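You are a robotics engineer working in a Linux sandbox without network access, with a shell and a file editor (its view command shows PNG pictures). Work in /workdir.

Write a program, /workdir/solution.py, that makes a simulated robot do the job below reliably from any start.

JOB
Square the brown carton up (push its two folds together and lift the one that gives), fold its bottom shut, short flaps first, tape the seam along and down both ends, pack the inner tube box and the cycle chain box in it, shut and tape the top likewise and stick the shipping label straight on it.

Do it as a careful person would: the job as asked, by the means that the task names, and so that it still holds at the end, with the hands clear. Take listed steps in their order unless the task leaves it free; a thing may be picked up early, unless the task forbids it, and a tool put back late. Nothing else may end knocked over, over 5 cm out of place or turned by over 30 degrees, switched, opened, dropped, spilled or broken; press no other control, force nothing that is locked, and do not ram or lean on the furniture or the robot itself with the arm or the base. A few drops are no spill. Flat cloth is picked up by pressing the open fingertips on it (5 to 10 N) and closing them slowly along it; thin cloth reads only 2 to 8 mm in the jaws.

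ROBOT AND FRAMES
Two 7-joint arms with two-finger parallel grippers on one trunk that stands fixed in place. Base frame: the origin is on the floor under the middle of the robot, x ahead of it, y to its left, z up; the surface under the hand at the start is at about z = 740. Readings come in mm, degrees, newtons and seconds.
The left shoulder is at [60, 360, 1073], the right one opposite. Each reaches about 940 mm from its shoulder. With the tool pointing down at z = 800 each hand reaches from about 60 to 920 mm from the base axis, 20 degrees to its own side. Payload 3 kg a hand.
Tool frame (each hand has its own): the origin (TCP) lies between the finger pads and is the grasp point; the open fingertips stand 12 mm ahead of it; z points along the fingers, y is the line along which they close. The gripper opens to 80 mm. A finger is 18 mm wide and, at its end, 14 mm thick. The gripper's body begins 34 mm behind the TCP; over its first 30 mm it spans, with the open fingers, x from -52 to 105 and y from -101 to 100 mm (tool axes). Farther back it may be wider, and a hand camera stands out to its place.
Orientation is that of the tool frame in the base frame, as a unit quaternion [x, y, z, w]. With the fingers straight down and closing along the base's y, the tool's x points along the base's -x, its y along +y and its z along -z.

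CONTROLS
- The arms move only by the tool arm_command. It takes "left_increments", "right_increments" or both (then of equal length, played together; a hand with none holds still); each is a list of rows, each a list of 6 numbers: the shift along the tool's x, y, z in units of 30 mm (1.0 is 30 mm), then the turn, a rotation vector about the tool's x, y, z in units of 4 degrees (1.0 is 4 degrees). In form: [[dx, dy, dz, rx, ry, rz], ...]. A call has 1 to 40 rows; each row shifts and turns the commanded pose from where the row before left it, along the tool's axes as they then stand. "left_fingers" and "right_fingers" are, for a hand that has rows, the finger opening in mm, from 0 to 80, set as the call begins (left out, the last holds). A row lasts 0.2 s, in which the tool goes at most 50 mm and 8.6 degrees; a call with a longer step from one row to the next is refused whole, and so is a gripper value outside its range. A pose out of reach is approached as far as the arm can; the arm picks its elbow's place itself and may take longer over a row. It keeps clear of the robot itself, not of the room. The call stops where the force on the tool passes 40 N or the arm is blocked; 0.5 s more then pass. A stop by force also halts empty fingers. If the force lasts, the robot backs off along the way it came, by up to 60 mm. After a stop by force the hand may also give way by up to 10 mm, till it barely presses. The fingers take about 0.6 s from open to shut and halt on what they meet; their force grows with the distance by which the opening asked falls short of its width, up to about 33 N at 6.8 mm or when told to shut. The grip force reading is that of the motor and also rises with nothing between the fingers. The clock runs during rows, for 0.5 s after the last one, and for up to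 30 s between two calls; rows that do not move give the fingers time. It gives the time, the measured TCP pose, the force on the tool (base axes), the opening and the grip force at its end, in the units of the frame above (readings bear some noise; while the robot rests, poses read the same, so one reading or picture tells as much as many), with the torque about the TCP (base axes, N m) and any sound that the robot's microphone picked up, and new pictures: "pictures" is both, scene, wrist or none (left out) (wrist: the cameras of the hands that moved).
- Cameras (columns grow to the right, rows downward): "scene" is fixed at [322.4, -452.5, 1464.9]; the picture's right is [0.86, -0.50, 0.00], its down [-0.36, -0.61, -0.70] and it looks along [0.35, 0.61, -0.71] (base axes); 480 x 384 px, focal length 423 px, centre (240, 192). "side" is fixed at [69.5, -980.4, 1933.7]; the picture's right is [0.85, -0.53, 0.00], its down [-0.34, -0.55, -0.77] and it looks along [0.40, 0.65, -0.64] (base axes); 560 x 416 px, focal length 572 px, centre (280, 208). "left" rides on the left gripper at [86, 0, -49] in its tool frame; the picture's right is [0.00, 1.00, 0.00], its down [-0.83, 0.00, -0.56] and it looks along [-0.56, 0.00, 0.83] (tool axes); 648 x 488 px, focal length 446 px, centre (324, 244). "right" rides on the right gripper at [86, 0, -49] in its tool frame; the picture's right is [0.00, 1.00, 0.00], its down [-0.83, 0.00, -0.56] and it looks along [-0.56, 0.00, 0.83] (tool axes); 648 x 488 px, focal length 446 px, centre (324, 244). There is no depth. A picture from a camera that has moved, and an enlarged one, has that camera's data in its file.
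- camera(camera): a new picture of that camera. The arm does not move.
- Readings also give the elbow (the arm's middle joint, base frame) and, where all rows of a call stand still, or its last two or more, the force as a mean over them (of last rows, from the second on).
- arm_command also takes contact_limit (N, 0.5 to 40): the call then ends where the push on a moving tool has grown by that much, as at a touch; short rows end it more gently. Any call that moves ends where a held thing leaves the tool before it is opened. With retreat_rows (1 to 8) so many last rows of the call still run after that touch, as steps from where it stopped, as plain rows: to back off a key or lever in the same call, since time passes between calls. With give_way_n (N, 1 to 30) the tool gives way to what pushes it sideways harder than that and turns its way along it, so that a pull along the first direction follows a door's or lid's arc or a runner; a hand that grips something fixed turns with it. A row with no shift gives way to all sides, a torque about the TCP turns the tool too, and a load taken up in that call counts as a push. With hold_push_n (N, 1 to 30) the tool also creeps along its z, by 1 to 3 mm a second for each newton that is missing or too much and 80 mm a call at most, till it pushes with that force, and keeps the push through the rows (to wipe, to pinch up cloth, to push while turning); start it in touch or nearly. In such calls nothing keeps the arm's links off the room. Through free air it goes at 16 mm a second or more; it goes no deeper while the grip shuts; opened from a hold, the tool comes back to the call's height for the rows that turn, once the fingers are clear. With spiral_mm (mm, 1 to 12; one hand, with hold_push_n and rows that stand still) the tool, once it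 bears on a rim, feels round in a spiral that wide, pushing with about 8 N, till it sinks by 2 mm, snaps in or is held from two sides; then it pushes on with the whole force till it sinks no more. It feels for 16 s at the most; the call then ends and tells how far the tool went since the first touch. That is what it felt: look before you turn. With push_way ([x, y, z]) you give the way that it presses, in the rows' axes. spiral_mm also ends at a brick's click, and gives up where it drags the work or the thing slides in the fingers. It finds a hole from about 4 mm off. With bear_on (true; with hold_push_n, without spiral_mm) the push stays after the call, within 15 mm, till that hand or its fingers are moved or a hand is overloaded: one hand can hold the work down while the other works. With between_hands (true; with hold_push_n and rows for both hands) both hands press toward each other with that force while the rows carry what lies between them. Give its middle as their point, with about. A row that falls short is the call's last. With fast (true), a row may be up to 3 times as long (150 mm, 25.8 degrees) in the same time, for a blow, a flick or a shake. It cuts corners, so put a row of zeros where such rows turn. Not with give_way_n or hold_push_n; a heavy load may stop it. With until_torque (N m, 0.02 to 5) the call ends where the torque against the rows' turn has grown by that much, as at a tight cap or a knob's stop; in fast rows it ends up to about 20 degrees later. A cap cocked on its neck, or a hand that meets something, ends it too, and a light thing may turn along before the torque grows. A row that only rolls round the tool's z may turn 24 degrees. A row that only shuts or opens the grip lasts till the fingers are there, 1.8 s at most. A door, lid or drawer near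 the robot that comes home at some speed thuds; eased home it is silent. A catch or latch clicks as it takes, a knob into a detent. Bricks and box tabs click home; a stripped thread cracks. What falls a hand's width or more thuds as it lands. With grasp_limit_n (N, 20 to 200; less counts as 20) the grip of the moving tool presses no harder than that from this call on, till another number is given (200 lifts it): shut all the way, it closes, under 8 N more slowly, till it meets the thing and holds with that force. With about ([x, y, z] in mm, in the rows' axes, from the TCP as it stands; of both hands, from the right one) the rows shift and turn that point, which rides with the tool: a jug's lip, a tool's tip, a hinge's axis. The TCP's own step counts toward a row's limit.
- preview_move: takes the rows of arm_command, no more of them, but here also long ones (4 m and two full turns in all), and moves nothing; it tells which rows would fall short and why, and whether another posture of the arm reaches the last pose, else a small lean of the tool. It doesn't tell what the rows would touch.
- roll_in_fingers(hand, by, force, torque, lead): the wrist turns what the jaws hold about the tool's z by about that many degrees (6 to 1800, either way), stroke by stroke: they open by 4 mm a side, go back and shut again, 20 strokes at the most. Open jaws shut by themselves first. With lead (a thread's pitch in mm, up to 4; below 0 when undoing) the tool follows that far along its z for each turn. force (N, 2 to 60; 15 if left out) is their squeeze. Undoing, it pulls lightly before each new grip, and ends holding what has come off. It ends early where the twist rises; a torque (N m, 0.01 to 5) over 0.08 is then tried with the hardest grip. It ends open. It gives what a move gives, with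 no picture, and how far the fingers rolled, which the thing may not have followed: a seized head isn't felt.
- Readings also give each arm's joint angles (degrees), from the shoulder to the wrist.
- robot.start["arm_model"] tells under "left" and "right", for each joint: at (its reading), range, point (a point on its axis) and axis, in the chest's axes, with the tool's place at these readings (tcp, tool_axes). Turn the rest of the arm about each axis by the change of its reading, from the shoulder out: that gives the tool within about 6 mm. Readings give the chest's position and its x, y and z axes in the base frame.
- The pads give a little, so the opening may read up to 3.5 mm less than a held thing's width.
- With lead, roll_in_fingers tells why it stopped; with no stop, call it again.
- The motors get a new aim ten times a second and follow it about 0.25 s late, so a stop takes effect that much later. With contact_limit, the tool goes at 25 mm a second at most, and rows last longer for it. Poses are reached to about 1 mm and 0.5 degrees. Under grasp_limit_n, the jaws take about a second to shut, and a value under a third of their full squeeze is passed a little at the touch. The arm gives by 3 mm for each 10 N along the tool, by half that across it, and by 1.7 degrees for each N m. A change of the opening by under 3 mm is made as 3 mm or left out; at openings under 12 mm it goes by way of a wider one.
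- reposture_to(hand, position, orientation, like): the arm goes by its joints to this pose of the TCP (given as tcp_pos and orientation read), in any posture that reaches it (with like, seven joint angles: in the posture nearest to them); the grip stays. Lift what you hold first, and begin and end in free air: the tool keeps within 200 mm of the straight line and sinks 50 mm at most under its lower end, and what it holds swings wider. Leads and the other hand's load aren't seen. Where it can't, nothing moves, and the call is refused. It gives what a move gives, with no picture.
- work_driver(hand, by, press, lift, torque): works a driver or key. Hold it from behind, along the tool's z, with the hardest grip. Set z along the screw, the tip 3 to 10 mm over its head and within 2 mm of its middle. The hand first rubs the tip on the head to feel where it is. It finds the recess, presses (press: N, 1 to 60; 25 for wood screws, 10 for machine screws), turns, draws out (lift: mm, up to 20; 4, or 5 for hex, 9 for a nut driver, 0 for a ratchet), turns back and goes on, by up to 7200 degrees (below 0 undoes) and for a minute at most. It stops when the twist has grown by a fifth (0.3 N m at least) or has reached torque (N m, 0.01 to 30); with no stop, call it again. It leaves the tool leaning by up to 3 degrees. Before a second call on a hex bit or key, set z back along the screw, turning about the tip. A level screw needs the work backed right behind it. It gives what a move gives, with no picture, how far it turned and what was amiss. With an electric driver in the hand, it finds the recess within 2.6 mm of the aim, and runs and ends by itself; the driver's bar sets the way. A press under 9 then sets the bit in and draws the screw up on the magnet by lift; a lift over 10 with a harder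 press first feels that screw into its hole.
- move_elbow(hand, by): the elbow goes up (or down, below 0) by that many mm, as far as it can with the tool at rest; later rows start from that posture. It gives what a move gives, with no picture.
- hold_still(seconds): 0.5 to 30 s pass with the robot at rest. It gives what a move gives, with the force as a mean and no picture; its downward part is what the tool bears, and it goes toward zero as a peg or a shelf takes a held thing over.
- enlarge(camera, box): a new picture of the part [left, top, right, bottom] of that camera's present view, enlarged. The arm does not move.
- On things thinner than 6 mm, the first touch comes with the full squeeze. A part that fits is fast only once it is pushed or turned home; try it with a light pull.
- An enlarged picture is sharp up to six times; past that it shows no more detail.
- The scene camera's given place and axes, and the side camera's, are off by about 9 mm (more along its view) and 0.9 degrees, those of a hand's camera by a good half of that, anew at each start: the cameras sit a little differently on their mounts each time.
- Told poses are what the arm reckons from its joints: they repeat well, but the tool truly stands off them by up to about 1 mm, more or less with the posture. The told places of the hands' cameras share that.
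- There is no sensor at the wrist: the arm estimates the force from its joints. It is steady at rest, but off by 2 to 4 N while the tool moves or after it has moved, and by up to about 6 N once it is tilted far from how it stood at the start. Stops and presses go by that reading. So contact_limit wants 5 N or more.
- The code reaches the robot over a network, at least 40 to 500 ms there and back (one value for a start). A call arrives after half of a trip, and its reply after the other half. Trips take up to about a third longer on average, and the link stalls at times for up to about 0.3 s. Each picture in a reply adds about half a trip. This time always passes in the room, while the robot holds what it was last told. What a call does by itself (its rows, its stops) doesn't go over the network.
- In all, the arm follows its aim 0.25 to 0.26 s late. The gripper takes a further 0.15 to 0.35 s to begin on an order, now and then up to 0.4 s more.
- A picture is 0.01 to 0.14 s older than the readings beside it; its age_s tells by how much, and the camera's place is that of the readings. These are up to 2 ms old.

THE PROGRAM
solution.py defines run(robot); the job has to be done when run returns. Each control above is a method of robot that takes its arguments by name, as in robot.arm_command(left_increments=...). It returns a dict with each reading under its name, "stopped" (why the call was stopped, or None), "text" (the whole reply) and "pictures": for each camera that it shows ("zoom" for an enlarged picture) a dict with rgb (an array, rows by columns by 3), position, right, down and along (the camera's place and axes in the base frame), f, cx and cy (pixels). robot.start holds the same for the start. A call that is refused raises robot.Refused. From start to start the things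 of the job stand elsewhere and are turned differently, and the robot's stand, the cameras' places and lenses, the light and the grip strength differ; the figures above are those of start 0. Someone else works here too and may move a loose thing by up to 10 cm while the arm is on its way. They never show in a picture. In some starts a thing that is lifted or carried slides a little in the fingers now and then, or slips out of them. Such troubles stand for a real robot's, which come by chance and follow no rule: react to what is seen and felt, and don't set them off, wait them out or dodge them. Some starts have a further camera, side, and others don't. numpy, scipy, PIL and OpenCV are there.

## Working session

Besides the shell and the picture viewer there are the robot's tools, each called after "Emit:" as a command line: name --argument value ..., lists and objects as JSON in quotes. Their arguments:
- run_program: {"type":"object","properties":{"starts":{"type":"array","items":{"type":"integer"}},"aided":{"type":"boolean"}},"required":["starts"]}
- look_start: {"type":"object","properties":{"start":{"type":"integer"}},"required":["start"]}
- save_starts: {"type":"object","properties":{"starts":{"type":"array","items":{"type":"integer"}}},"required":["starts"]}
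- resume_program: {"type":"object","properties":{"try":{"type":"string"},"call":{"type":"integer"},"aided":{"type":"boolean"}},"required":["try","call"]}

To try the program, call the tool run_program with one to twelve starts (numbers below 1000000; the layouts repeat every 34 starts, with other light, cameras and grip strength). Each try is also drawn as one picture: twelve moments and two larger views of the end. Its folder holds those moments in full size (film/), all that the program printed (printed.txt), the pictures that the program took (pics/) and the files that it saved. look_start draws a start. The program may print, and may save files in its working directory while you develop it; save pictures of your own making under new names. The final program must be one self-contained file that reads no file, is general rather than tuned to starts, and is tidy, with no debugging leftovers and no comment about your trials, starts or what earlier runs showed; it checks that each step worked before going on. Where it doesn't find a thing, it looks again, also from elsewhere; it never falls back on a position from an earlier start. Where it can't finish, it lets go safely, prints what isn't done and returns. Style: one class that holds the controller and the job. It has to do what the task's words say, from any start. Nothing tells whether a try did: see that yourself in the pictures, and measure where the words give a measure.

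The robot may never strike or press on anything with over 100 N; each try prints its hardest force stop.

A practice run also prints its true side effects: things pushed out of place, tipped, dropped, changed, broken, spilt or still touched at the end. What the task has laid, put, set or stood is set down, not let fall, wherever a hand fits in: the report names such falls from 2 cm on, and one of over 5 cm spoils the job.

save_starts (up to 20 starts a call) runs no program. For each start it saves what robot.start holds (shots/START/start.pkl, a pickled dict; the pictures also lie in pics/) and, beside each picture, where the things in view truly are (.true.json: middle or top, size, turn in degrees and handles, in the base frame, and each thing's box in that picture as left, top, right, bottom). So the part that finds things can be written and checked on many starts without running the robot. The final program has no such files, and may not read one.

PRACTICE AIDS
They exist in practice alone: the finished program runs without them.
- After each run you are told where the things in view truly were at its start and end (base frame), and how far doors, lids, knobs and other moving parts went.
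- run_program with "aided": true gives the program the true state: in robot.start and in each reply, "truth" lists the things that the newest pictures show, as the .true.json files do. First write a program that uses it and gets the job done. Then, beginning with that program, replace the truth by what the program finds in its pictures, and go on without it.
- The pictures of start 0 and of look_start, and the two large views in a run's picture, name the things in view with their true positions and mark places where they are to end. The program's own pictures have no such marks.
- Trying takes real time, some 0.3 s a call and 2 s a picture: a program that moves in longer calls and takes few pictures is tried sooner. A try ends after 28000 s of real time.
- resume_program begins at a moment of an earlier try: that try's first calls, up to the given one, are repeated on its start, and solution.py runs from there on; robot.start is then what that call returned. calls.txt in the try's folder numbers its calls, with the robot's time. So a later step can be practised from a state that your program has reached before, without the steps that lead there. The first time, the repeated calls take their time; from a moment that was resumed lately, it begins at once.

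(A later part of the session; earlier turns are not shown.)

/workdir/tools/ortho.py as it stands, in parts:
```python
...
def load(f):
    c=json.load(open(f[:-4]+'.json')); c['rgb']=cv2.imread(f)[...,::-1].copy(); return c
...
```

```bash
cd /workdir && cat src/4_script.py src/5_job.py src/9_tail.py
```

```text
    # ------------------------------------------------------------------ scripts
    # The flat carton's frame lies on the table at the fold that stays down, with x toward the
    # fold that gives. The standing carton's frame lies on the table under its middle, with y
    # along its seam; its rim frame is the same at the height of the short flaps' creases.

    def sliding(self, way, spots, slant):
        """Press fingers on spots along the flat carton's middle and take it along."""
        def hand_at(hand, pose, up):
            at = carried(pose, vec(spots[hand], 0, up + np.interp(spots[hand], [0, 150], [9, 12.4])))
            if len(spots) == 1:
                return frame(at + 12.6 * Z, -Z, -pose[:3, 1] * np.sign(pose[0, 1]))
            if not slant:
                return frame(at + 12.6 * Z, -Z, pose[:3, 0] * (spots[hand] - spots[OTHER[hand]]))
            return shift(2 * Z) @ by_tip(lean(at, (at - self.arms[hand]["points"][0]) * vec(1, 1, 0), slant))

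        def press(poses, up, **how):
            return dict(how, **{hand: [hand_at(hand, pose, up) for pose in poses] for hand in spots})

        return [press(way[:1], 110, fingers=dict.fromkeys(spots, 80 if len(spots) == 1 else 0)),
                press(way[:1], 14, step=20), press(way[:1], -6, step=4), press(way[1:], -6, step=10, turn=3),
                press(way[-1:], 110, step=15)]

    @staticmethod
    def squaring():
        """Push the folds together, lift the one that gives and bend the tube well past square."""
        def pair(angle):
            squeeze = np.interp(angle, [8, 20, 35, 50, 70], [11, 6, 2, 1, 3])
            open_by, tipped = min(angle, 98), max(0, angle - 98)
            fold = vec(FLAT - 150 * cosd(open_by) - 220 * cosd(tipped), 0, 14.5 + 220 * sind(tipped))
            pusher = spin(Y, -max(0, open_by - 80)) @ frame(np.zeros(3), -Z, -X)
            if angle <= 51:
                at = fold + X * (squeeze - 9.5)
            else:
                at = (fold + X * (70 * cosd(open_by) + squeeze) + Z * (70 * (sind(open_by) - sind(51)) + 45)
                      - carried(pusher, vec(-52, 0, -45)))
            up = Z * np.interp(angle, [50, 70], [0, 3])
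            lifter = vec(FLAT + 9.5 + 2 * sind(open_by) - squeeze, 0, 14.5 + 146 * sind(open_by))
            return shift(at + up) @ pusher, frame(lifter + up, -Z, X)

        def both(angles, **how):
            return dict(zip(HANDS, zip(*map(pair, angles))), step=8, **how)

        left, right = pair(0)
        last_left, last_right = pair(85)
        return [
            dict(left=[shift(vec(-21, 0, h)) @ left for h in (110, 25)], fingers=dict(left=40, right=40),
                 right=[shift(vec(21, 0, h)) @ right for h in (110, 25)], step=15),
            dict(left=[shift(-21 * X) @ left, left], right=[shift(21 * X) @ right, right], step=5),
            both([3, 6, 9, 12, 16, 20]),
            both(range(25, 140, 5), rest=25),
            both(range(130, 80, -5)),
            dict(left=[shift(vec(-40, 0, 20)) @ last_left, shift(vec(-60, 0, 220)) @ last_left], step=15,
                 right=[shift(50 * X) @ last_right, shift(vec(50, 0, 130)) @ last_right])]

    @staticmethod
    def swing(start, end, pivot, outline, lift):
        """Poses of a carton on its way from one rest to another, its outline `lift` over the table."""
        poses = [shift(lift * Z) @ start]
        for part in np.linspace(0, 1, 10)[1:]:
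            pose = between(start @ shift(pivot), end @ shift(pivot), part) @ shift(-pivot)
            poses.append(shift(Z * (TABLE + lift - carried(pose, outline)[:, 2].min())) @ pose)
        return poses

    def standing_up(self, hand, lying, standing, grasp, height):
        """Pinch a long flap of the lying carton, swing it upright and set it down."""
        outline = corners((-77, -112, 0), (77, 112, height))
        way = self.swing(lying, standing, grasp[:3, 3], outline, 60)
        back = grasp @ shift(-60 * Z)
        return [
            {hand: [lying @ back], "fingers": {hand: 60}},
            {hand: [lying @ grasp], "step": 10},
            {"fingers": {hand: 0}, "rest": 4},
            {hand: [pose @ grasp for pose in way] + [shift(30 * Z) @ standing @ grasp], "step": 20, "turn": 4},
            {hand: [shift(-4 * Z) @ standing @ grasp], "step": 5, "touch": 8},
            {"fingers": {hand: 40}, "rest": 4},
            {hand: [standing @ back], "step": 15}]

    @staticmethod
    def short_flaps():
        """Push both short flaps in with spread fingers and hold them bent past flat."""
        def both(*points, **how):
            return dict(how, **{hand: [by_tip(lean(vec(0, side * (112 - inward), up), -side * Y, 62))
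                                       for inward, up in points] for hand, side in zip(HANDS, (1, -1))})

        return [both((-35, 115), fingers=dict(left=60, right=60)), both((-35, 50), step=15),
                both((-8, 50), (4, 50), (16, 48), (25, 40), (25, 0), (24, -12), step=6, rest=40),
                both((24, 30), (0, 60), (-35, 120), step=15)]

    @staticmethod
    def long_flaps(folder, first):
        """One hand rolls each long flap over by its end; the other keeps down what is folded."""
        helper, end = OTHER[folder], Y if folder == "left" else -Y

        def pinch(side, angle, back=0):
            flap = Z * cosd(angle) - side * sind(angle)
            at = side * 77 + end * 97 + flap * 61 + Z * (4 - min(2, angle / 5))
            return frame(at, -end * sind(70) - flap * cosd(70), flap) @ shift(-back * Z)

        def holding(up, away=0):
            return frame(-first * 47 - end * away + Z * (4 + up), -Z, -first)

        def pressing(angle, up=0, away=0):
            at = -end * (88 + away) + first * (77 - 45 * sind(angle)) + Z * (45 * cosd(angle) + 6 + up)
            return by_tip(lean(at, end, 60))

        def straddling(up, aside=0, away=0):
            return by_tip(lean(end * (88 + away) - first * aside + Z * (4 + up), -end, 55))

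        def roll(side, start, stop):
            return [pinch(side, a) for a in np.linspace(start, stop, abs(stop - start) // 4 + 1)]

        return [
            {helper: [holding(130), holding(60)], folder: [pinch(first, 0, 55)], "step": 20,
             "fingers": {helper: 80, folder: 40}},
            {helper: [holding(-3)], folder: [pinch(first, 0)], "step": 8},
            {"fingers": {folder: 0}, "rest": 4},
            {folder: roll(first, 0, 40), "step": 6},
            {helper: [holding(120), holding(150, 100)], "step": 20},
            {folder: roll(first, 40, 68), "step": 6},
            {helper: [pressing(68, 90, 20), pressing(68, 25)], "fingers": {helper: 0}},
            {helper: [pressing(68, 4)], "step": 6},
            {"fingers": {folder: 10}, "rest": 3},
            {folder: [pinch(first, 68, 50)], "step": 12},
            {helper: [pressing(80), pressing(90), pressing(90, -6)], "step": 10},
            {folder: [pinch(-first, 0, 55), pinch(-first, 0, 40)], "fingers": {folder: 40}},
            {folder: [pinch(-first, 0)], "step": 8},
            {"fingers": {folder: 0}, "rest": 4},
            {folder: roll(-first, 0, 68), "step": 6, "rest": 20},
            {folder: roll(-first, 68, 40), "step": 6},
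            {"fingers": {folder: 20}, "rest": 3},
            {folder: [pinch(-first, 40, 55)], "step": 12},
            {folder: [straddling(100, 10, 40), straddling(70, 10)], "fingers": {folder: 70}},
            {folder: [straddling(45, 10), straddling(25, 5), straddling(8), straddling(-3)], "step": 6},
            {helper: [pressing(90, 110, 30)], "step": 20, "rest": 30},
            {folder: [straddling(50), straddling(110, 0, 30)], "step": 10}]

    @staticmethod
    def squeezing(way, grips, outward, width):
        """Take the carton between both hands, carry it through the poses `way` and let go.

        `grips` tells each hand's pose where it touches and `outward` the left hand's way off
        the carton, both in the carton's frame."""
        def both(poses, out, up=0, **how):
            return dict(how, **{hand: [shift(up * Z) @ pose @ shift(side * out * outward) @ grips[hand]
                                       for pose in poses] for hand, side in zip(HANDS, (1, -1))})

        clear = 18 + 14 * (abs(outward[1]) > 0.1)
        return [both(way[:1], clear, 100, fingers=dict(left=width, right=width)), both(way[:1], clear, step=15),
                both(way[:1], 0, step=4), both(way[:1], 0, rest=6, squeeze=SQUEEZE),
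                both(way[1:-1], 0, step=12, turn=4, squeeze=SQUEEZE), both(way[-1:], 0, step=4, squeeze=SQUEEZE),
                both(way[-1:], clear + 6, step=5, fingers=dict.fromkeys(HANDS, width + 8)),
                both(way[-1:], clear + 6, 100, step=15)]

    def turning(self, start, end, rim, corner, slant):
        """Take two opposite corners of the carton between the fingers and put it down turned."""
        outward = unit(corner)
        at = corner * vec(76, 111, 0) - outward * 9.5
        grips = {hand: frame(side * at + (rim - 4) * Z, -Z, side * outward) for hand, side in zip(HANDS, (1, -1))}
        grips["left"] = shift(-slant / 3 * Z) @ grips["left"] @ spin(X, -slant)
        way = [shift(12 * Z) @ between(start, end, part) for part in np.linspace(0, 1, 7)]
        return self.squeezing([start, *way, end], grips, unit(at), 36)

    def laying_down(self, start, spot, roll):
        """Lift the upturned carton by its long walls and lay it on an end wall, around `spot`."""
        end = spot @ shift(vec(0, 85, 111)) @ spin(X, 90)
        middle = vec(0, 8, 120)
        grips = {hand: spin(X, roll, middle) @ lean(middle + side * 91.5 * X, -side * X, 80)
                 for hand, side in zip(HANDS, (1, -1))}
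        way = self.swing(start, end, middle, corners((-77, -112, 0), (77, 112, 169)), 15)
        return end @ shift(169 * Z) @ spin(X, 180), self.squeezing([start, *way, end], grips, X, 50)

    @staticmethod
    def gun_at(along, up, tilt):
        """The gun with its roller's centre there over the seam and its handle tilted back."""
        return shift(vec(0, along, up)) @ spin(X, tilt) @ frame(np.zeros(3), -X, -Z) @ shift(-ROLLER)

    def taping(self, grasp, hold_at, slant, tilt):
        """Roll tape up the first end, along the seam and down the other, in the top's frame."""
        def gun(*points, **how):
            return dict(how, right=[self.gun_at(*point) @ grasp for point in points])

        def holder(*heights, **how):
            return dict(how, left=[lean(vec(0, hold_at, h), Y, -slant) @ shift(-12.6 * Z) for h in heights])

        def steadier(*heights, **how):
            return dict(how, left=[lean(vec(55 + max(0, h - 20), hold_at / 4, h), -X, 30) @ shift(-12 * Z) for h in heights])

        return [
            dict(holder(130, 65, fingers=dict(left=70)), **gun((-165, 90, tilt))),
            holder(-5, step=6),
            gun((-150, -42, tilt), step=15),
            gun((-120, -42, tilt), step=4),
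            gun((-120, -8, tilt), step=4),
            gun((-127, 0, tilt), (-125, 22, tilt), (-104, 24, 10), step=6),
            gun((-104, 10, 10), step=4),
            gun((-70, 10, 10), step=5),
            dict(left=holder(90)["left"] + steadier(190)["left"], step=25),
            gun((-20, 10, -10), (40, 10, -30), (100, 10, -45), step=7),
            steadier(20, step=20),
            steadier(-6, step=5),
            gun((108, 20, -47), (135, 18, -47), (135, -10, -47), step=6),
            gun((120, -10, -47), step=4),
            gun((120, -45, -47), step=4),
            gun((119, -45, -35), step=4, turn=2),
            dict(gun((150, -45, -35), (150, 90, -35), step=12), **steadier(20, 130))]

    # ------------------------------------------------------------------ choosing where to work

    def spots(self, yaws, half, support, spacing=40):
        """Poses within reach at which a rectangle is clear of other things and its support on the table."""
        poses = np.array([place(x, y, yaw) for x in np.arange(250, 800, spacing)
                          for y in np.arange(-500, 450, spacing) for yaw in yaws])
        short = 1 - self.inside_edge(poses, support)
        poses[:, :3, 3] += np.outer(np.where(short < spacing, np.maximum(short, 0), 0), self.edge[:3])
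        reach = np.max([norm(poses[:, :2, 3] - arm["points"][0, :2]) for arm in self.arms.values()], 0)
        near = norm(poses[:, :3, 3] - self.bench) < 240
        poses = poses[near & (reach < 880) & (self.inside_edge(poses, support) > 0)]
        return poses[self.clearance(poses, half) > 12]

    def inside_edge(self, poses, half):
        return (carried(poses, outline_points(half)) @ self.edge[:3] - self.edge[3]).min(-1)

    def clearance(self, poses, half):
        return self.gap(carried(poses, outline_points(half) + 20 * Z), 0, self.solids(("table", "carton")))

    def best_spots(self, spots, tests, costs=0.0, keep=(24, 10, 6)):
        """The spots at which one of each test's scripts can be played best, the best first."""
        scores, costs = np.full(len(spots), 20.0), costs + np.zeros(len(spots))
        for test, count in zip(tests, keep):
            scripts = [test(spot) for spot in spots]
            rated = self.rate([s for options in scripts for s in options], ("carton",))
            scores = np.minimum(scores, np.reshape([s for s, _ in rated], (len(spots), -1)).max(1))
            order = np.argsort(costs - scores + 100 * (scores < 0))[:count]
            spots, scores, costs = spots[order], scores[order], costs[order]
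        good = scores >= min(scores[0], max(scores[0] - 6, 2))
        return spots[good], scores[good]

    def far_left(self, spots):
        return np.maximum(0, norm(spots[:, :2, 3] - self.arms["left"]["points"][0, :2]) - 720) / 8

    def closing_spots(self, rim):
        raised, later = shift(rim * Z), self.taping_spots(rim)[:3]
        return self.best_spots(self.spots((-15, 0, 15, 30), (90, 125), (85, 120)), [
            lambda spot: [placed(spot @ raised, self.short_flaps())],
            lambda spot: [placed(spot @ raised, self.long_flaps(*v)) for v in FOLDS],
            lambda spot: [script for _, script in self.turns(spot, later, rim)]], keep=(30, 16, 6))[0]

    def taping_spots(self, rim):
        raised = shift((rim + 6) * Z)
        spots = self.spots((55, 70, 85, 100, 115), (90, 125), (85, 120))
        if rim == UPTURNED:
            rated = self.rate([self.laying_down(spot, spot, -45)[1] for spot in spots], ("carton",))
            spots = spots[[score > 2 for score, _ in rated]]
        self.load["right"] = self.gun_balls(GUN_GRASP)
        spots = self.best_spots(spots, [
            lambda spot: [[step for step in placed(spot @ raised, self.taping(GUN_GRASP, 25, 15, 20))
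                           if "left" not in step]],
            lambda spot: [placed(spot @ raised, self.taping(GUN_GRASP, *hold, 20)) for hold in HOLDS]],
            self.far_left(spots), keep=(40, 10))[0]
        self.load["right"] = np.zeros((0, 4))
        return spots

    @staticmethod
    def gun_balls(grasp):
        return np.column_stack([carried(inverse(grasp), GUN_BALLS[:, :3]), GUN_BALLS[:, 3]])

    # ------------------------------------------------------------------ the job

    def slide_flat(self, flat, goals):
        """One stroke that slides the flat carton toward one of the goals, around other things."""
        to_middle, half = shift(FLAT / 2 * X), (FLAT / 2, 121)
        start, strokes = flat @ to_middle, {}
        inward = self.edge[:3]
        for goal, share, back, aside in itertools.product(goals, (1, 0.6, 0.3), (0, 50, 100), (0, -40, 40)):
            bulge = aside * np.cross(Z, inward) - back * inward
            way = np.array([shift(bulge * sind(180 * t)) @ between(start, goal, t)
                            for t in np.linspace(0, share, 9)])
            clear = self.clearance(way, half)
            cost = (20 * (1 - share) + distance(start, goal) / 60 + norm(bulge) / 40
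                    + max(0, min(clear[0], 8) - clear.min()))
            if self.inside_edge(way, (0, 0)).min() > 45:
                strokes.setdefault(share, []).append((cost, way @ inverse(to_middle)))
        options = []
        for cost, way in (s for group in strokes.values() for s in sorted(group, key=lambda s: s[0])[:8]):
            for near, far in ((35, 335), (35, 250), (120, 335)):
                if min(self.inside_edge(way @ shift(x * X), (0, 0)).min() for x in (near, far)) > 20:
                    options += [(cost - (far - near) / 40, list(way), dict(zip(hands, (near, far))), slant)
                                for hands in (HANDS, HANDS[::-1]) for slant in (0, 30)]
        for goal, hand in itertools.product(goals, HANDS):
            way = np.array([shift(t * (goal - start)[:3, 3]) @ start for t in (0, 0.5, 1)])
            clear = self.clearance(way, half)
            options.append((max(0, min(clear[0], 8) - clear.min()) + distance(start, goal) / 60
                            + 30 * abs(wrap(heading(goal) - heading(start))) * 3 / distance(start, goal),
                            list(way @ inverse(to_middle)), {hand: 220}, 0))
        costs, ways, spots, slants = zip(*options)
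        scripts = list(map(self.sliding, ways, spots, slants))
        chosen = self.prepare("slide the carton", scripts, np.array(costs), ("carton",))
        self.play(scripts[chosen])
        self.at["carton"] = ways[chosen][-1]

    def square_up(self):
        from_middle = shift(-FLAT / 2 * X)
        flat = self.see_flat()
        self.bench = carried(flat, FLAT / 2 * X)
        goals = self.spots(np.arange(-160, -55, 12), (FLAT / 2 + 15, 121), (FLAT / 2 + 15, 58), 24)
        goals, scores = self.best_spots(
            goals, [lambda spot: [placed(spot @ from_middle, self.squaring())]],
            [distance(goal @ from_middle, flat) / 60 for goal in goals], keep=(4,))
        for attempt in range(6):
            script = placed(flat, self.squaring())
            if (self.rate([script], ("carton",))[0][0] > min(scores[0] - 3, 6 - attempt)
                    and self.inside_edge(flat @ inverse(from_middle), (FLAT / 2 + 10, 52)) > 0):
                break
            self.slide_flat(flat, goals)
            flat = self.see_flat()
        self.prepare("square the carton", [script], ignore=("carton",))
        self.play(script)
        self.at["carton"] = flat @ frame(vec(281, 120.5, 75), -Y, Z)

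    def stand_up(self, lying, sides, rim):
        height, options = rim + 78, []
        for spot in self.closing_spots(rim)[:4]:
            for hand, side, way, slant, turn in itertools.product(HANDS, sides, (Y, -Y), (0, 22), (0, 180)):
                grasp = lean(vec(side * 75, 0, height - 15), way, slant)
                standing = spot @ spin(Z, turn)
                if (lying[:3, :3] @ grasp[:3, 2])[2] < 0.1 and np.trace(lying[:3, :3].T @ standing[:3, :3]) > -0.5:
                    options.append((standing, self.standing_up(hand, lying, standing, grasp, height)))
        self.carry("stand the carton up", options)

    def carry(self, what, options):
        ends, scripts = zip(*options)
        chosen = self.prepare(what, scripts, ignore=("carton",))
        self.play(scripts[chosen])
        self.at["carton"] = ends[chosen]

    def fold_short_flaps(self, rim):
        script = placed(self.see_carton(rim, 0) @ shift(rim * Z), self.short_flaps())
        self.prepare("fold the short flaps", [script], ignore=("carton",))
        self.play(script)

    def fold_long_flaps(self, rim):
        pose = self.see_carton(rim, 0) @ shift(rim * Z)
        options = [placed(pose, self.long_flaps(*v)) for v in FOLDS]
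        self.play(options[self.prepare("fold the long flaps", options, ignore=("carton",))])

    def turns(self, start, spots, rim):
        return [(spot, self.turning(start, spot @ spin(Z, turn), rim, vec(side, 1, 0), slant))
                for spot in spots for turn, side, slant in ((0, 1, 0), (180, -1, 0), (0, 1, 20))]

    def turn_for_tape(self, rim):
        self.carry("turn the carton", self.turns(self.see_carton(rim, 0), self.taping_spots(rim), rim))

    def turn_over(self):
        start = self.see_carton(UPTURNED, 90)
        spots = self.spots((70, 90, 110), (90, 100), (85, 92), 50)
        spots = spots[np.argsort([distance(spot, start) for spot in spots])[:30]]
        self.carry("lay the carton down",
                   [self.laying_down(start, spot, roll) for spot in spots for roll in (-60, -45, -30)])

    def take_gun(self):
        gun = self.at["gun"]
        grasp = gun @ GUN_GRASP
        script = [dict(right=[shift(110 * Z) @ grasp], fingers=dict(right=60)), dict(right=[grasp], step=12),
                  dict(fingers=dict(right=0), rest=4), dict(right=[shift(200 * Z) @ grasp], step=20)]
        self.prepare("take the tape gun", [script], ignore=("gun",))
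        self.play(script)
        self.forget("gun")
        self.load["right"] = self.gun_balls(GUN_GRASP)
        return GUN_GRASP

    def put_gun_back(self, grasp):
        grasp = self.at["gun"] @ grasp
        script = [dict(right=[shift(h * Z) @ grasp for h in (200, 20)], step=20), dict(right=[grasp], step=4),
                  dict(fingers=dict(right=50), rest=4), dict(right=[shift(120 * Z) @ grasp], step=20)]
        self.prepare("put the tape gun back", [script], ignore=("table",))
        self.play(script)
        self.load["right"] = np.zeros((0, 4))
        self.mark_gun(self.at["gun"])

    def forget(self, thing):
        self.things = {name: planes for name, planes in self.things.items() if name.split()[0] != thing}

    def mark_gun(self, pose):
        self.at["gun"] = pose
        self.things["gun"] = drum(pose @ shift(vec(35.5, 9.5, 0)), 53, 29)
        self.things["gun nose"] = block(pose, (60, -63, -29), (153, -15, 29))
        self.things["gun handle"] = block(pose, (-153, -28, -29), (-18, -6, 15))

    def tape(self, rim):
        top = self.see_carton(rim, 90) @ shift((rim + 6) * Z)
        grasp = self.take_gun()
        options = [placed(top, self.taping(grasp, *hold, tilt)) for hold in HOLDS for tilt in (20, 10, 30)]
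        self.play(options[self.prepare("tape the seam", options, 0.2 * np.arange(9), ignore=("carton",))])
        self.put_gun_back(grasp)


def run(robot):
    CartonPacker(robot).run()
```

```bash
cd /workdir && cat src/dev.py exp.py exp_pack.py tools/build.py tools/fake.py tools/lays.py tools/m.py tools/last.sh; nproc; free -g
```

```text
# ======================= development harness =======================
import pickle, base64, time, traceback, zlib
np.set_printoptions(precision=1, suppress=True, linewidth=170)
def xyz(T): return '(%.0f,%.0f,%.0f|%.0f)'%(*T[:3,3],heading(T))
class Counted:
    def __init__(s,r,n=0): s.r=r; s.n=n; s.start=r.start; s.Refused=r.Refused; s.truth={}; s.eat(r.start)
    def eat(s,a):
        for t in a.get('truth',[]): s.truth[t['name'].replace('brown carton ','').replace('brown carton','carton')]=dict(t,n=s.n)
    def __getattr__(s,k):
        def f(**kw):
            s.n+=1; a=getattr(s.r,k)(**kw)
            if a.get('pictures'): s.eat(a)
            return a
        return f
class Dev(CartonPacker):
    verbose=True
    def save(s,tag):
        d={k:v for k,v in s.__dict__.items() if k not in('robot','reading')}
        pickle.dump((s.robot.n,d,s.robot.truth),open('ck_%s.pkl'%tag,'wb')); print('== %s call %d t%.0f cpu%.0f'%(tag,s.robot.n,s.reading['clock'],time.process_time()))
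    def show(s,tag=''):
        print(tag,'#%d'%s.robot.n,*['%s %s F%s o%.0f'%(h[0].upper(),np.round(s.tool(h)[:3,3]).astype(int),np.round(s.force(h)).astype(int),s.opening(h)) for h in HANDS],s.sounds[-3:] if s.sounds else '')
    def play(s,script):
        for st in script:
            s.move(**st)
            if s.verbose>1: s.show(''.join('%s%s'%(h[0],np.round(s.aim[h][:3,3]-s.tool(h)[:3,3]).astype(int)) for h in HANDS if h in st))
            if s.reading['stopped']: print('   stop:',s.reading['stopped'][:150])
    def prepare(s,what,scripts,costs=0.0,ignore=()):
        t=time.process_time(); rate=s.rate; got=[]
        def spy(*a,**k):
            r=rate(*a,**k); got.append(r); return r
        s.rate=spy
        try: i=CartonPacker.prepare(s,what,scripts,costs,ignore)
        except RuntimeError: print('  FAILED',what,np.sort([x for x,_ in got[0]])[::-1][:5]); s.why(scripts[np.argmax([x for x,_ in got[0]])],ignore); raise
        finally: del s.rate
        if s.verbose: print('  %s: option %d/%d score %.1f cpu %.1f #%d'%(what,i,len(scripts),got[0][i][0],time.process_time()-t,s.robot.n))
        return i
    def why(s,script,ignore=('carton',)):
        line=timeline(script); best={}
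        for h,w in line.items():
            held=np.vstack([s.hand_balls(h)]); c=carried(w,held[:,:3]); o=h+':'
            for k,pl in {**s.room,**s.things}.items():
                g=s.gap(c,held[:,3],[pl])
                if k not in ignore and g.min()<25: o+=' %s %.0f@%d'%(k,g.min(),g.argmin())
            f=s.postures(h,[w],40,list(s.room)+list(s.things),(np.zeros((1,3)),vec(0)))[0]
            if f:
                sc,q=f[0]; a=s.arms[h]; m=np.minimum(q-a['low'],a['high']-q); m[:,3]=np.minimum(m[:,3],q[:,3]-35); k,j=np.unravel_index(m.argmin(),m.shape); g=s.own_gap(*s.balls(h,q))
                o+=' | arm %.0f q%d %.0f@%d/%d own %.0f@%d miss %.0f'%(sc,j+1,m.min(),k,len(w),g.min(),g.argmin(),norm(s.forward(h,q)[0][:,:3,3]-w[:,:3,3]).max()); best[h]=q
            else: o+=' | no posture'
            print('   ',o)
        if len(best)==2:
            g=s.apart(*(s.balls(h,q) for h,q in best.items())); L=16; g[:,L:,L:]=99; print('    pair %.0f'%g.min(),np.unravel_index(g.argmin(),g.shape))
    def T(s,*names):
        n0=s.robot.n
        for cam in ('side','scene','left','right'):
            s.robot.camera(camera=cam)
            if all(s.robot.truth.get(k,{}).get('n',-1)>n0 for k in names): break
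        else: print('  (stale truth)',[k for k in names if s.robot.truth.get(k,{}).get('n',-1)<=n0])
        return s.robot.truth
    def st(s,*names):
        T=s.T('carton',*names); c=T['carton']
        print('    C',c['centre'],c['yaw'],c['tilt'],' '.join('%s=%.0f'%(''.join(w[0] if w!='back' else 'K' for w in n.split()),t['now']) for n,t in sorted(T.items()) if 'now' in t and t['n']>=c['n']),*[(k[:5],T[k]['centre'],T[k]['yaw'],T[k]['tilt']) for k in names])
    def true_room(s,origin,yaw,T):
        F=place(*origin,yaw); s.table=F
        big=lambda lo,hi:block(F,lo,hi)
        s.room['left']=big((-3e3,0,0),(3e3,99,3e3))[[4]]; s.room['back']=big((685,0,0),(999,1,1))[[3]]
        L=F@shift(vec(457,-510,0))@spin(Z,-4.5)
        s.room['leaflet']=np.vstack([block(L@spin(Y,35),(0,-215,0),(300,215,325))[[1,3,4]],[[0,0,1,1010]]])
        s.edge=-big((0,0,0),(1,1,1))[3]; s.at={}
        for k,n,h in (('blue','inner tube box',(58,26,24)),('orange','cycle chain box',(50,27,16)),('label','shipping label',None),('gun','red tape gun',(153,63,29))):
            t=T.get(n) or dict(centre=carried(F,vec(227,-758,29)),yaw=yaw+5)
            s.at[k]=place(*t['centre'][:2],t['yaw'],t['centre'][2])
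            s.things[k]=block(s.at[k],-vec(*h),h) if h else block(s.at[k],(-60,-33,-75),(60,85,1))
        s.mark_gun(s.at['gun'])
class Aided(Dev):
    def box_pose(s):
        '''frame: centre of the box, y along length, z toward the top flaps'''
        n0=s.robot.n
        for cam in ('side','scene'): s.robot.camera(camera=cam)
        T=s.robot.truth; A=[]; B=[]
        for w,p in (('front',(76,0)),('back',(-76,0)),('left',(0,111)),('right',(0,-111))):
            h=46 if p[0] else 42
            for k,f,z in ((w+' wall' if w!='front' else 'carton','centre',0),(w+' top flap','pivot',h),(w+' bottom flap','pivot',-h)):
                if T.get(k,{}).get('n',-1)>n0: A.append((*p,z)); B.append(T[k][f])
        A=np.array(A,float); B=np.array(B,float); R,e=Rotation.align_vectors(B-B.mean(0),A-A.mean(0))
        P=shift(B.mean(0)-R.apply(A.mean(0))); P[:3,:3]=R.as_matrix(); print('   box',P[:3,3],'y',P[:3,1]*100,'z',P[:3,2]*100,'n',len(A),'rms %.1f'%(e/len(A)**.5)); return P
    def see_laid(s):
        P=s.box_pose()@shift(-48*Z)
        if P[2,1]>0: P=P@spin(Z,180)
        s.things['carton']=block(P,(-80,-115,0),(80,115,169)); return P
    def see_flat(s):
        c=s.T('carton')['carton']; F=place(*c['centre'][:2],c['yaw'])@shift(-110*X); s.things['carton']=block(F,(0,-121,0),(371,121,14)); return F
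    def see_tube(s):
        T=s.T('carton','back bottom flap'); F=place(*T['back bottom flap']['pivot'][:2],T['carton']['yaw'],T['back bottom flap']['pivot'][2])
        P=F@frame(vec(0,166,-75),-Y,Z); s.things['carton']=block(P,(-80,-135,0),(80,135,241)); return P
    def see_carton(s,rim,yaw):
        if rim==UPRIGHT:
            B=s.box_pose(); P=place(*B[:2,3],yaw+wrap(heading(B)-yaw,180)); s.things['carton']=block(P,(-80,-115,0),(80,115,rim+80)); return P
        T=s.T('carton'); c=T['carton']; sh=[T[n]['now'] if n!='back wall' else 180-T[n]['now'] for n in ('left wall','right wall','back wall') if T.get(n,{}).get('n',-1)>=c['n']] or [90]
        u=spin(Z,c['yaw'])[:3,0]; w=np.cross(Z,u)*(1 if rim>100 else -1); p=vec(*c['centre'])+76.5*(cosd(sh[0])*u+sind(sh[0])*w)
        P=place(*p[:2],yaw+wrap(c['yaw']+90-yaw,180)); s.things['carton']=block(P,(-80,-115,0),(80,115,rim+80)); print('   carton',xyz(P),sh[0]); return P
def run(robot):
    r=Counted(robot)
    if 'arm_model' not in r.start: r.start=dict(pickle.loads(zlib.decompress(base64.b64decode(START))),**r.start)
    b=KIND(r)
    if STATE:
        r.n,d,tr=pickle.loads(zlib.decompress(base64.b64decode(STATE))); b.__dict__.update(d); r.truth=dict(tr,**r.truth)
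    try: main(b)
    except Exception:
        print(''.join(traceback.format_exc().splitlines(True)[-9:])[-900:]); b.show(); print(b.reading['text'][-300:]); r.camera(camera='side')
KIND=Aided
def main(b):
    b.verbose=2; b.busy=set()
    C=b.see_carton(UPRIGHT,90); b.things['carton']=block(C,(-80,-115,0),(80,115,96)); u=-C[:3,1]; p=carried(C,vec(36,0,95)); print(p,u)
    R=b.tool('left'); f=np.sign(R[1,0])
    def g(back,up,ang=56): 
        T=lean(p+u*(57-back)+Z*up,u,ang); return max((T@spin(Z,90),T@spin(Z,-90)),key=lambda t:t[1,0]*f)
    arc=[g(107*cosd(a)-(48-a)/20,107*sind(a),np.interp(a,[12,30],[46,56])) for a in (48,42,36,30,24,18,12)]
    sc=[{'left':[g(72,130),g(72,90)],'step':10},{'left':arc[:3],'step':4},{'left':arc[3:],'step':4},{'fingers':{'left':16},'rest':5},{'left':[g(125,24,46)],'step':4},{'left':[g(160,40,46)],'step':6},{'left':[g(170,120,46)],'step':15}]
    b.prepare('look',[[{'right':[lean(vec(x,-110,z),Y,a)]}] for x in (590,620) for z in (900,930) for a in (85,)]); b.busy={'right'}
    b.prepare('label',[sc],ignore=('carton',))
    for i,st in enumerate(sc):
        b.play([st]); b.robot.camera(camera='right'); t=b.robot.truth['shipping label']; print('   ',t['centre'],t['yaw'],t['tilt'],t['size'],t['foot_top_z'],t['n'],b.sounds[16:])
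    b.busy=set(); b.save('labelled')
KIND=Aided
def main(b):
    b.verbose=2
    b.turn_over(); b.st(); b.save('laid')
    P=b.see_laid(); print(b.at['carton'],P)
    b.stand_up(P,(1,-1),UPRIGHT); b.st(); b.box_pose(); b.save('upright')
    for k,n,top,along in (('blue','inner tube box',24,-40),('orange','cycle chain box',16,45)):
        C=b.see_carton(UPRIGHT,0); G=b.at[k]; opts=[]
        for hand,f1,f2 in itertools.product(HANDS,(1,-1),(1,-1)):
            g=frame(carried(G,Z*(top-3)),-Z,f1*G[:3,0]); r=C@frame(vec(30*np.sign(along),along,140),-Z,f2*Y)
            opts.append([{hand:[shift(100*Z)@g],'fingers':{hand:80}},{hand:[g],'step':12},{'fingers':{hand:45},'rest':4},{hand:[shift(230*Z)@g,shift(110*Z)@r],'step':25},{hand:[r],'step':12},{'fingers':{hand:62},'rest':4},{hand:[shift(110*Z)@r],'step':20}])
        b.play(opts[b.prepare('pack',opts,ignore=('carton',k))]); b.forget(k); b.st(n); print(b.sounds[-3:])
    b.save('packed')
#!/usr/bin/env python3
# build.py [RUN:TAG]  -> dev solution.py ;  build.py final
import sys,glob,pickle,zlib,base64,re
src=''.join(open(f).read() for f in sorted(glob.glob('/workdir/src/[0-9]*.py')))
if sys.argv[1:]==['final']: open('/workdir/solution.py','w').write(src); sys.exit()
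enc=lambda b:repr(base64.b64encode(zlib.compress(b)))
state='None'; s=9
if len(sys.argv)>1:
    r,tag=sys.argv[1].split(':'); d=sorted(glob.glob(f'/workdir/runs/{r}_*'))[0]; s=int(d.split('start')[1])%34
    b=open(glob.glob(f'{d}/**/ck_{tag}.pkl',recursive=True)[0],'rb').read(); state=enc(b); print('resume',d.split('/')[-1],'call',pickle.loads(b)[0])
st=pickle.load(open(f'/workdir/shots/{s}/start.pkl','rb'))
open('/workdir/solution.py','w').write(src+open('/workdir/src/dev.py').read()+'STATE=%s\nSTART=%s\n'%(state,enc(pickle.dumps({k:st[k] for k in('arm_model','chest position')})))+open('/workdir/exp.py').read())
# kinematics-only robot: fake.py layouts...  (runs the planning of the whole job with perfect outcomes)
import sys,glob,os,io,contextlib
os.environ['OMP_NUM_THREADS']=os.environ['OPENBLAS_NUM_THREADS']='1'
sys.path.insert(0,'/workdir/tools')
import lays
exec(''.join(open(f).read() for f in sorted(glob.glob('/workdir/src/[0-9]*.py')))+open('/workdir/src/dev.py').read())
class FakeRobot:
    class Refused(Exception): pass
    def __init__(s,n): s.start=lays.start(n); s.now={k:v for k,v in s.start.items() if k!='pictures'}; s.now['text']=''; s.k=CartonPacker(s); s.n=0
    def set(s,h,q):
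        T=s.k.forward(h,q)[0][0]; s.now=dict(s.now,**{h+'_tcp_pos':T[:3,3],h+'_orientation':Rotation.from_matrix(T[:3,:3]).as_quat(),h+'_joint angles':q[0]}); s.k.reading=s.now
    def arm_command(s,**kw):
        s.n+=1
        for h in HANDS:
            if h+'_increments' in kw:
                T=s.k.tool(h); q=s.k.joints(h)[None]
                for r in np.array(kw[h+'_increments']):
                    D=shift(r[:3]*30); D[:3,:3]=Rotation.from_rotvec(r[3:]*4,degrees=True).as_matrix(); T=T@D
                    if r.any(): q,e=s.k.solve(h,T,q,2); assert e[0]<3,'fell short'
                s.set(h,s.k.solve(h,T,q,4)[0]); s.now[h+'_opening']=kw.get(h+'_fingers',s.now[h+'_opening'])
        return s.now
    def reposture_to(s,hand,like,**k): s.n+=1; s.set(hand,np.array([like])); return s.now
    def hold_still(s,**k): return s.now
    def camera(s,**k): return s.now
class Fake(Dev):
    def see_flat(s):
        F=s.at['carton']; s.things['carton']=block(F,(0,-121,0),(371,121,14)); s.log+=' flat'+s.tab(F@shift(185*X)); return F
    def see_tube(s):
        P=s.at['carton']; s.things['carton']=block(P,(-80,-135,0),(80,135,241 if 'up' not in s.log.split() else 169)); return P
    def see_carton(s,rim,yaw):
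        P=s.at['carton']; P=place(*P[:2,3],yaw+wrap(heading(P)-yaw,180)); s.things['carton']=block(P,(-80,-115,0),(80,115,rim+80))
        if s.tab(P) not in s.log[-60:]: s.log+=' '+s.tab(P)
        return P
    def tab(s,P): return '(%.0f,%.0f|%.0f)'%(*(inverse(s.table)@P)[:2,3],heading(P))
    def prepare(s,what,*a,**k):
        f=io.StringIO()
        try:
            with contextlib.redirect_stdout(f): i=Dev.prepare(s,what,*a,**k)
        except RuntimeError: s.log+=f.getvalue().strip(); raise
        s.log+=' %s:%.0f'%(what[:4].strip(),float(f.getvalue().split('score')[-1].split()[0])); return i
BASE={1:(-425,-525),3:(-425,-575),6:(-425,-525),8:(-375,-525),18:(-425,-525),23:(-425,-525),32:(-475,-525)}
def make(n):
    T=lays.truth(n); b=Fake(FakeRobot(n)); b.log=''
    if 'red tape gun' in T: g=T['red tape gun']; F=place(*g['centre'][:2],g['yaw']-5)@shift(vec(-227,758,0)); b.true_room(F[:2,3],g['yaw']-5,T)
    else: b.true_room(-vec(*BASE[n]),0,T)
    c=T['brown carton inside']; b.at['carton']=place(*c['top'][:2],c['yaw'])@shift(vec(-110,40,0))
    return b
def job(b):
    b.square_up(); b.stand_up(b.see_tube(),(1,),UPTURNED)
    for rim in (UPTURNED,UPRIGHT):
        b.fold_short_flaps(rim); b.fold_long_flaps(rim); b.turn_for_tape(rim); b.tape(rim)
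        if rim==UPTURNED:
            b.turn_over(); b.log+=' up '; b.stand_up(b.see_tube(),(1,-1),UPRIGHT)
            for k in ('blue','orange'): del b.things[k]
def one(n):
    b=make(n); t=time.process_time()
    try: job(b)
    except (RuntimeError,AssertionError,ValueError) as e: b.log+=' !! %s'%e
    return '%d #%d %.0fs%s'%(n,b.robot.n,time.process_time()-t,b.log)
if __name__=='__main__':
    from multiprocessing import Pool
    for r in Pool(2).imap(one,[int(a) for a in sys.argv[1:]] or range(34)): print(r,flush=True)
# per-layout truth (dev only): table frame, things
import json,glob,pickle,numpy as np
def truth(s):
    th={}
    for f in sorted(glob.glob(f'/workdir/shots/{s}/pics/*.true.json')):
        for t in json.load(open(f))['things']: th[t['name']]=t
    return th
def start(s): return pickle.load(open(f'/workdir/shots/{s}/start.pkl','rb'))
import sys
from PIL import Image,ImageDraw
# m.py out cols width files...
out,n,w=sys.argv[1],int(sys.argv[2]),int(sys.argv[3]); fs=sys.argv[4:]
ims=[]
for f in fs:
    im=Image.open(f).convert('RGB'); im=im.resize((w,int(im.height*w/im.width)),Image.LANCZOS); ImageDraw.Draw(im).text((4,4),'/'.join(f.split('/')[-3::2])[:-4],fill=(255,255,0)); ims.append(im)
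h=max(i.height for i in ims)
M=Image.new('RGB',(w*min(n,len(ims)),h*((len(ims)+n-1)//n)))
for i,im in enumerate(ims): M.paste(im,(w*(i%n),h*(i//n)))
M.save(out)
#!/bin/bash
# last.sh n cols width [glob]
d=$(ls -d runs/* | tail -1); python3 tools/m.py v/b.png $2 $3 $(ls $d/pics/*${4:-}.png | tail -$1); echo $d
2
               total        used        free      shared  buff/cache   available
Mem:               3           0           3           0           0           3
Swap:              0           0           0
```

```bash
cd /workdir && python3 tools/m.py v/a.png 2 800 start0/pics/000_scene.png start0/pics/000_side.png start0/pics/000_left.png start0/pics/000_right.png; cat start0/pics/000_right.json; python3 -c "
import json
for t in json.load(open('shots/9/pics/000_side.true.json' if __import__('os').path.exists('shots/9/pics/000_side.true.json') else 'shots/9/pics/000_scene.true.json'))['things']: print(t)
"; ls runs | tail -20; ls runs/064*/ ; ls shots/*/pics/*side.png | wc -l
```

```text
{"position": [482.0, -9.2, 1091.5], "right": [0.0008, 1.0, -0.0001], "down": [0.8278, -0.0006, 0.5611], "along": [0.5611, -0.0005, -0.8278], "f": 446.3, "cx": 324.0, "cy": 244.0, "age_s": 0.104}{'name': 'brown carton', 'centre': [578.0, 195.0, 742.0], 'size': [220.0, 91.0, 4.0], 'yaw': -90.0, 'tilt': 0, 'foot_top_z': [740.0, 743.0]}
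{'name': 'inner tube box', 'centre': [561.0, 505.0, 764.0], 'size': [115.0, 52.0, 48.0], 'yaw': -116.0, 'tilt': 0, 'foot_top_z': [740.0, 788.0], 'box': [260, 155, 294, 192]}
{'name': 'brown carton inside', 'top': [538.0, 195.0, 818.0], 'size': [208.0, 138.0], 'yaw': -90.0}
{'name': 'cycle chain box', 'centre': [463.0, 425.0, 756.0], 'size': [100.0, 54.0, 32.0], 'yaw': -95.0, 'tilt': 0, 'foot_top_z': [740.0, 772.0], 'box': [230, 173, 255, 205]}
{'name': 'shipping label', 'centre': [683.0, 435.0, 815.0], 'size': [76.0, 114.0, 0.0], 'yaw': -90.0, 'tilt': 0, 'foot_top_z': [814.0, 816.0], 'box': [292, 172, 331, 194]}
{'name': 'brown carton back bottom flap', 'centre': [494.0, 45.0, 751.0], 'handles': [[464.0, 10.0, 751.0]], 'moves': 'turns', 'axis': [0.0, -1.0, 0.0], 'pivot': [532.0, 45.0, 751.0], 'now': 0.0, 'shut_open': [90.0, 0.0], 'box': [203, 257, 247, 326]}
{'name': 'brown carton back wall', 'centre': [578.0, 45.0, 751.0], 'moves': 'turns', 'axis': [-1.0, 0.0, 0.0], 'pivot': [578.0, -65.0, 749.0], 'now': 178.0, 'shut_open': [90.0, 0.0], 'box': [230, 260, 278, 333]}
{'name': 'brown carton front bottom flap', 'centre': [494.0, 195.0, 742.0], 'handles': [[464.0, 231.0, 742.0]], 'moves': 'turns', 'axis': [0.0, 1.0, 0.0], 'pivot': [532.0, 195.0, 742.0], 'now': 0.0, 'shut_open': [90.0, 0.0], 'box': [222, 220, 246, 261]}
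{'name': 'brown carton left bottom flap', 'centre': [498.0, 230.0, 748.0], 'handles': [[468.0, 206.0, 749.0]], 'moves': 'turns', 'axis': [0.0, -1.0, 0.03], 'pivot': [536.0, 230.0, 748.0], 'now': 0.0, 'shut_open': [90.0, 0.0], 'box': [223, 220, 258, 260]}
{'name': 'brown carton left wall', 'centre': [578.0, 230.0, 748.0], 'moves': 'turns', 'axis': [-1.0, 0.0, 0.0], 'pivot': [578.0, 155.0, 749.0], 'now': 2.0, 'shut_open': [90.0, 0.0], 'box': [249, 222, 285, 264]}
{'name': 'brown carton back top flap', 'centre': [662.0, 45.0, 751.0], 'handles': [[692.0, 45.0, 751.0]], 'moves': 'turns', 'axis': [0.0, 1.0, 0.0], 'pivot': [624.0, 45.0, 751.0], 'now': 0.0, 'shut_open': [90.0, 0.0], 'box': [264, 266, 303, 336]}
{'name': 'brown carton front top flap', 'centre': [662.0, 195.0, 742.0], 'handles': [[692.0, 195.0, 742.0]], 'moves': 'turns', 'axis': [0.0, -1.0, 0.0], 'pivot': [624.0, 195.0, 742.0], 'now': 0.0, 'shut_open': [90.0, 0.0], 'box': [278, 231, 310, 287]}
{'name': 'red tape gun', 'centre': [602.0, -183.0, 769.0], 'size': [307.0, 125.0, 58.0], 'yaw': 5.0, 'tilt': 0, 'foot_top_z': [740.0, 798.0], 'handles': [[510.0, -208.0, 769.0]], 'box': [184, 343, 306, 402]}
{'name': 'brown carton left top flap', 'centre': [658.0, 230.0, 748.0], 'handles': [[688.0, 230.0, 748.0]], 'moves': 'turns', 'axis': [0.0, 1.0, -0.03], 'pivot': [620.0, 230.0, 748.0], 'now': 0.0, 'shut_open': [90.0, 0.0], 'box': [277, 227, 309, 268]}
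045_start9
046_start9
047_start9
048_start9
049_start9
050_start9
051_start9
052_start9
053_start9
054_start9
055_start9
056_start9
057_start9
058_start9
059_start9
060_start9
061_start9
062_start9
063_start9
064_start9
calls.txt
ck_labelled.pkl
film
film.png
pics
printed.txt
solution.py
34
```

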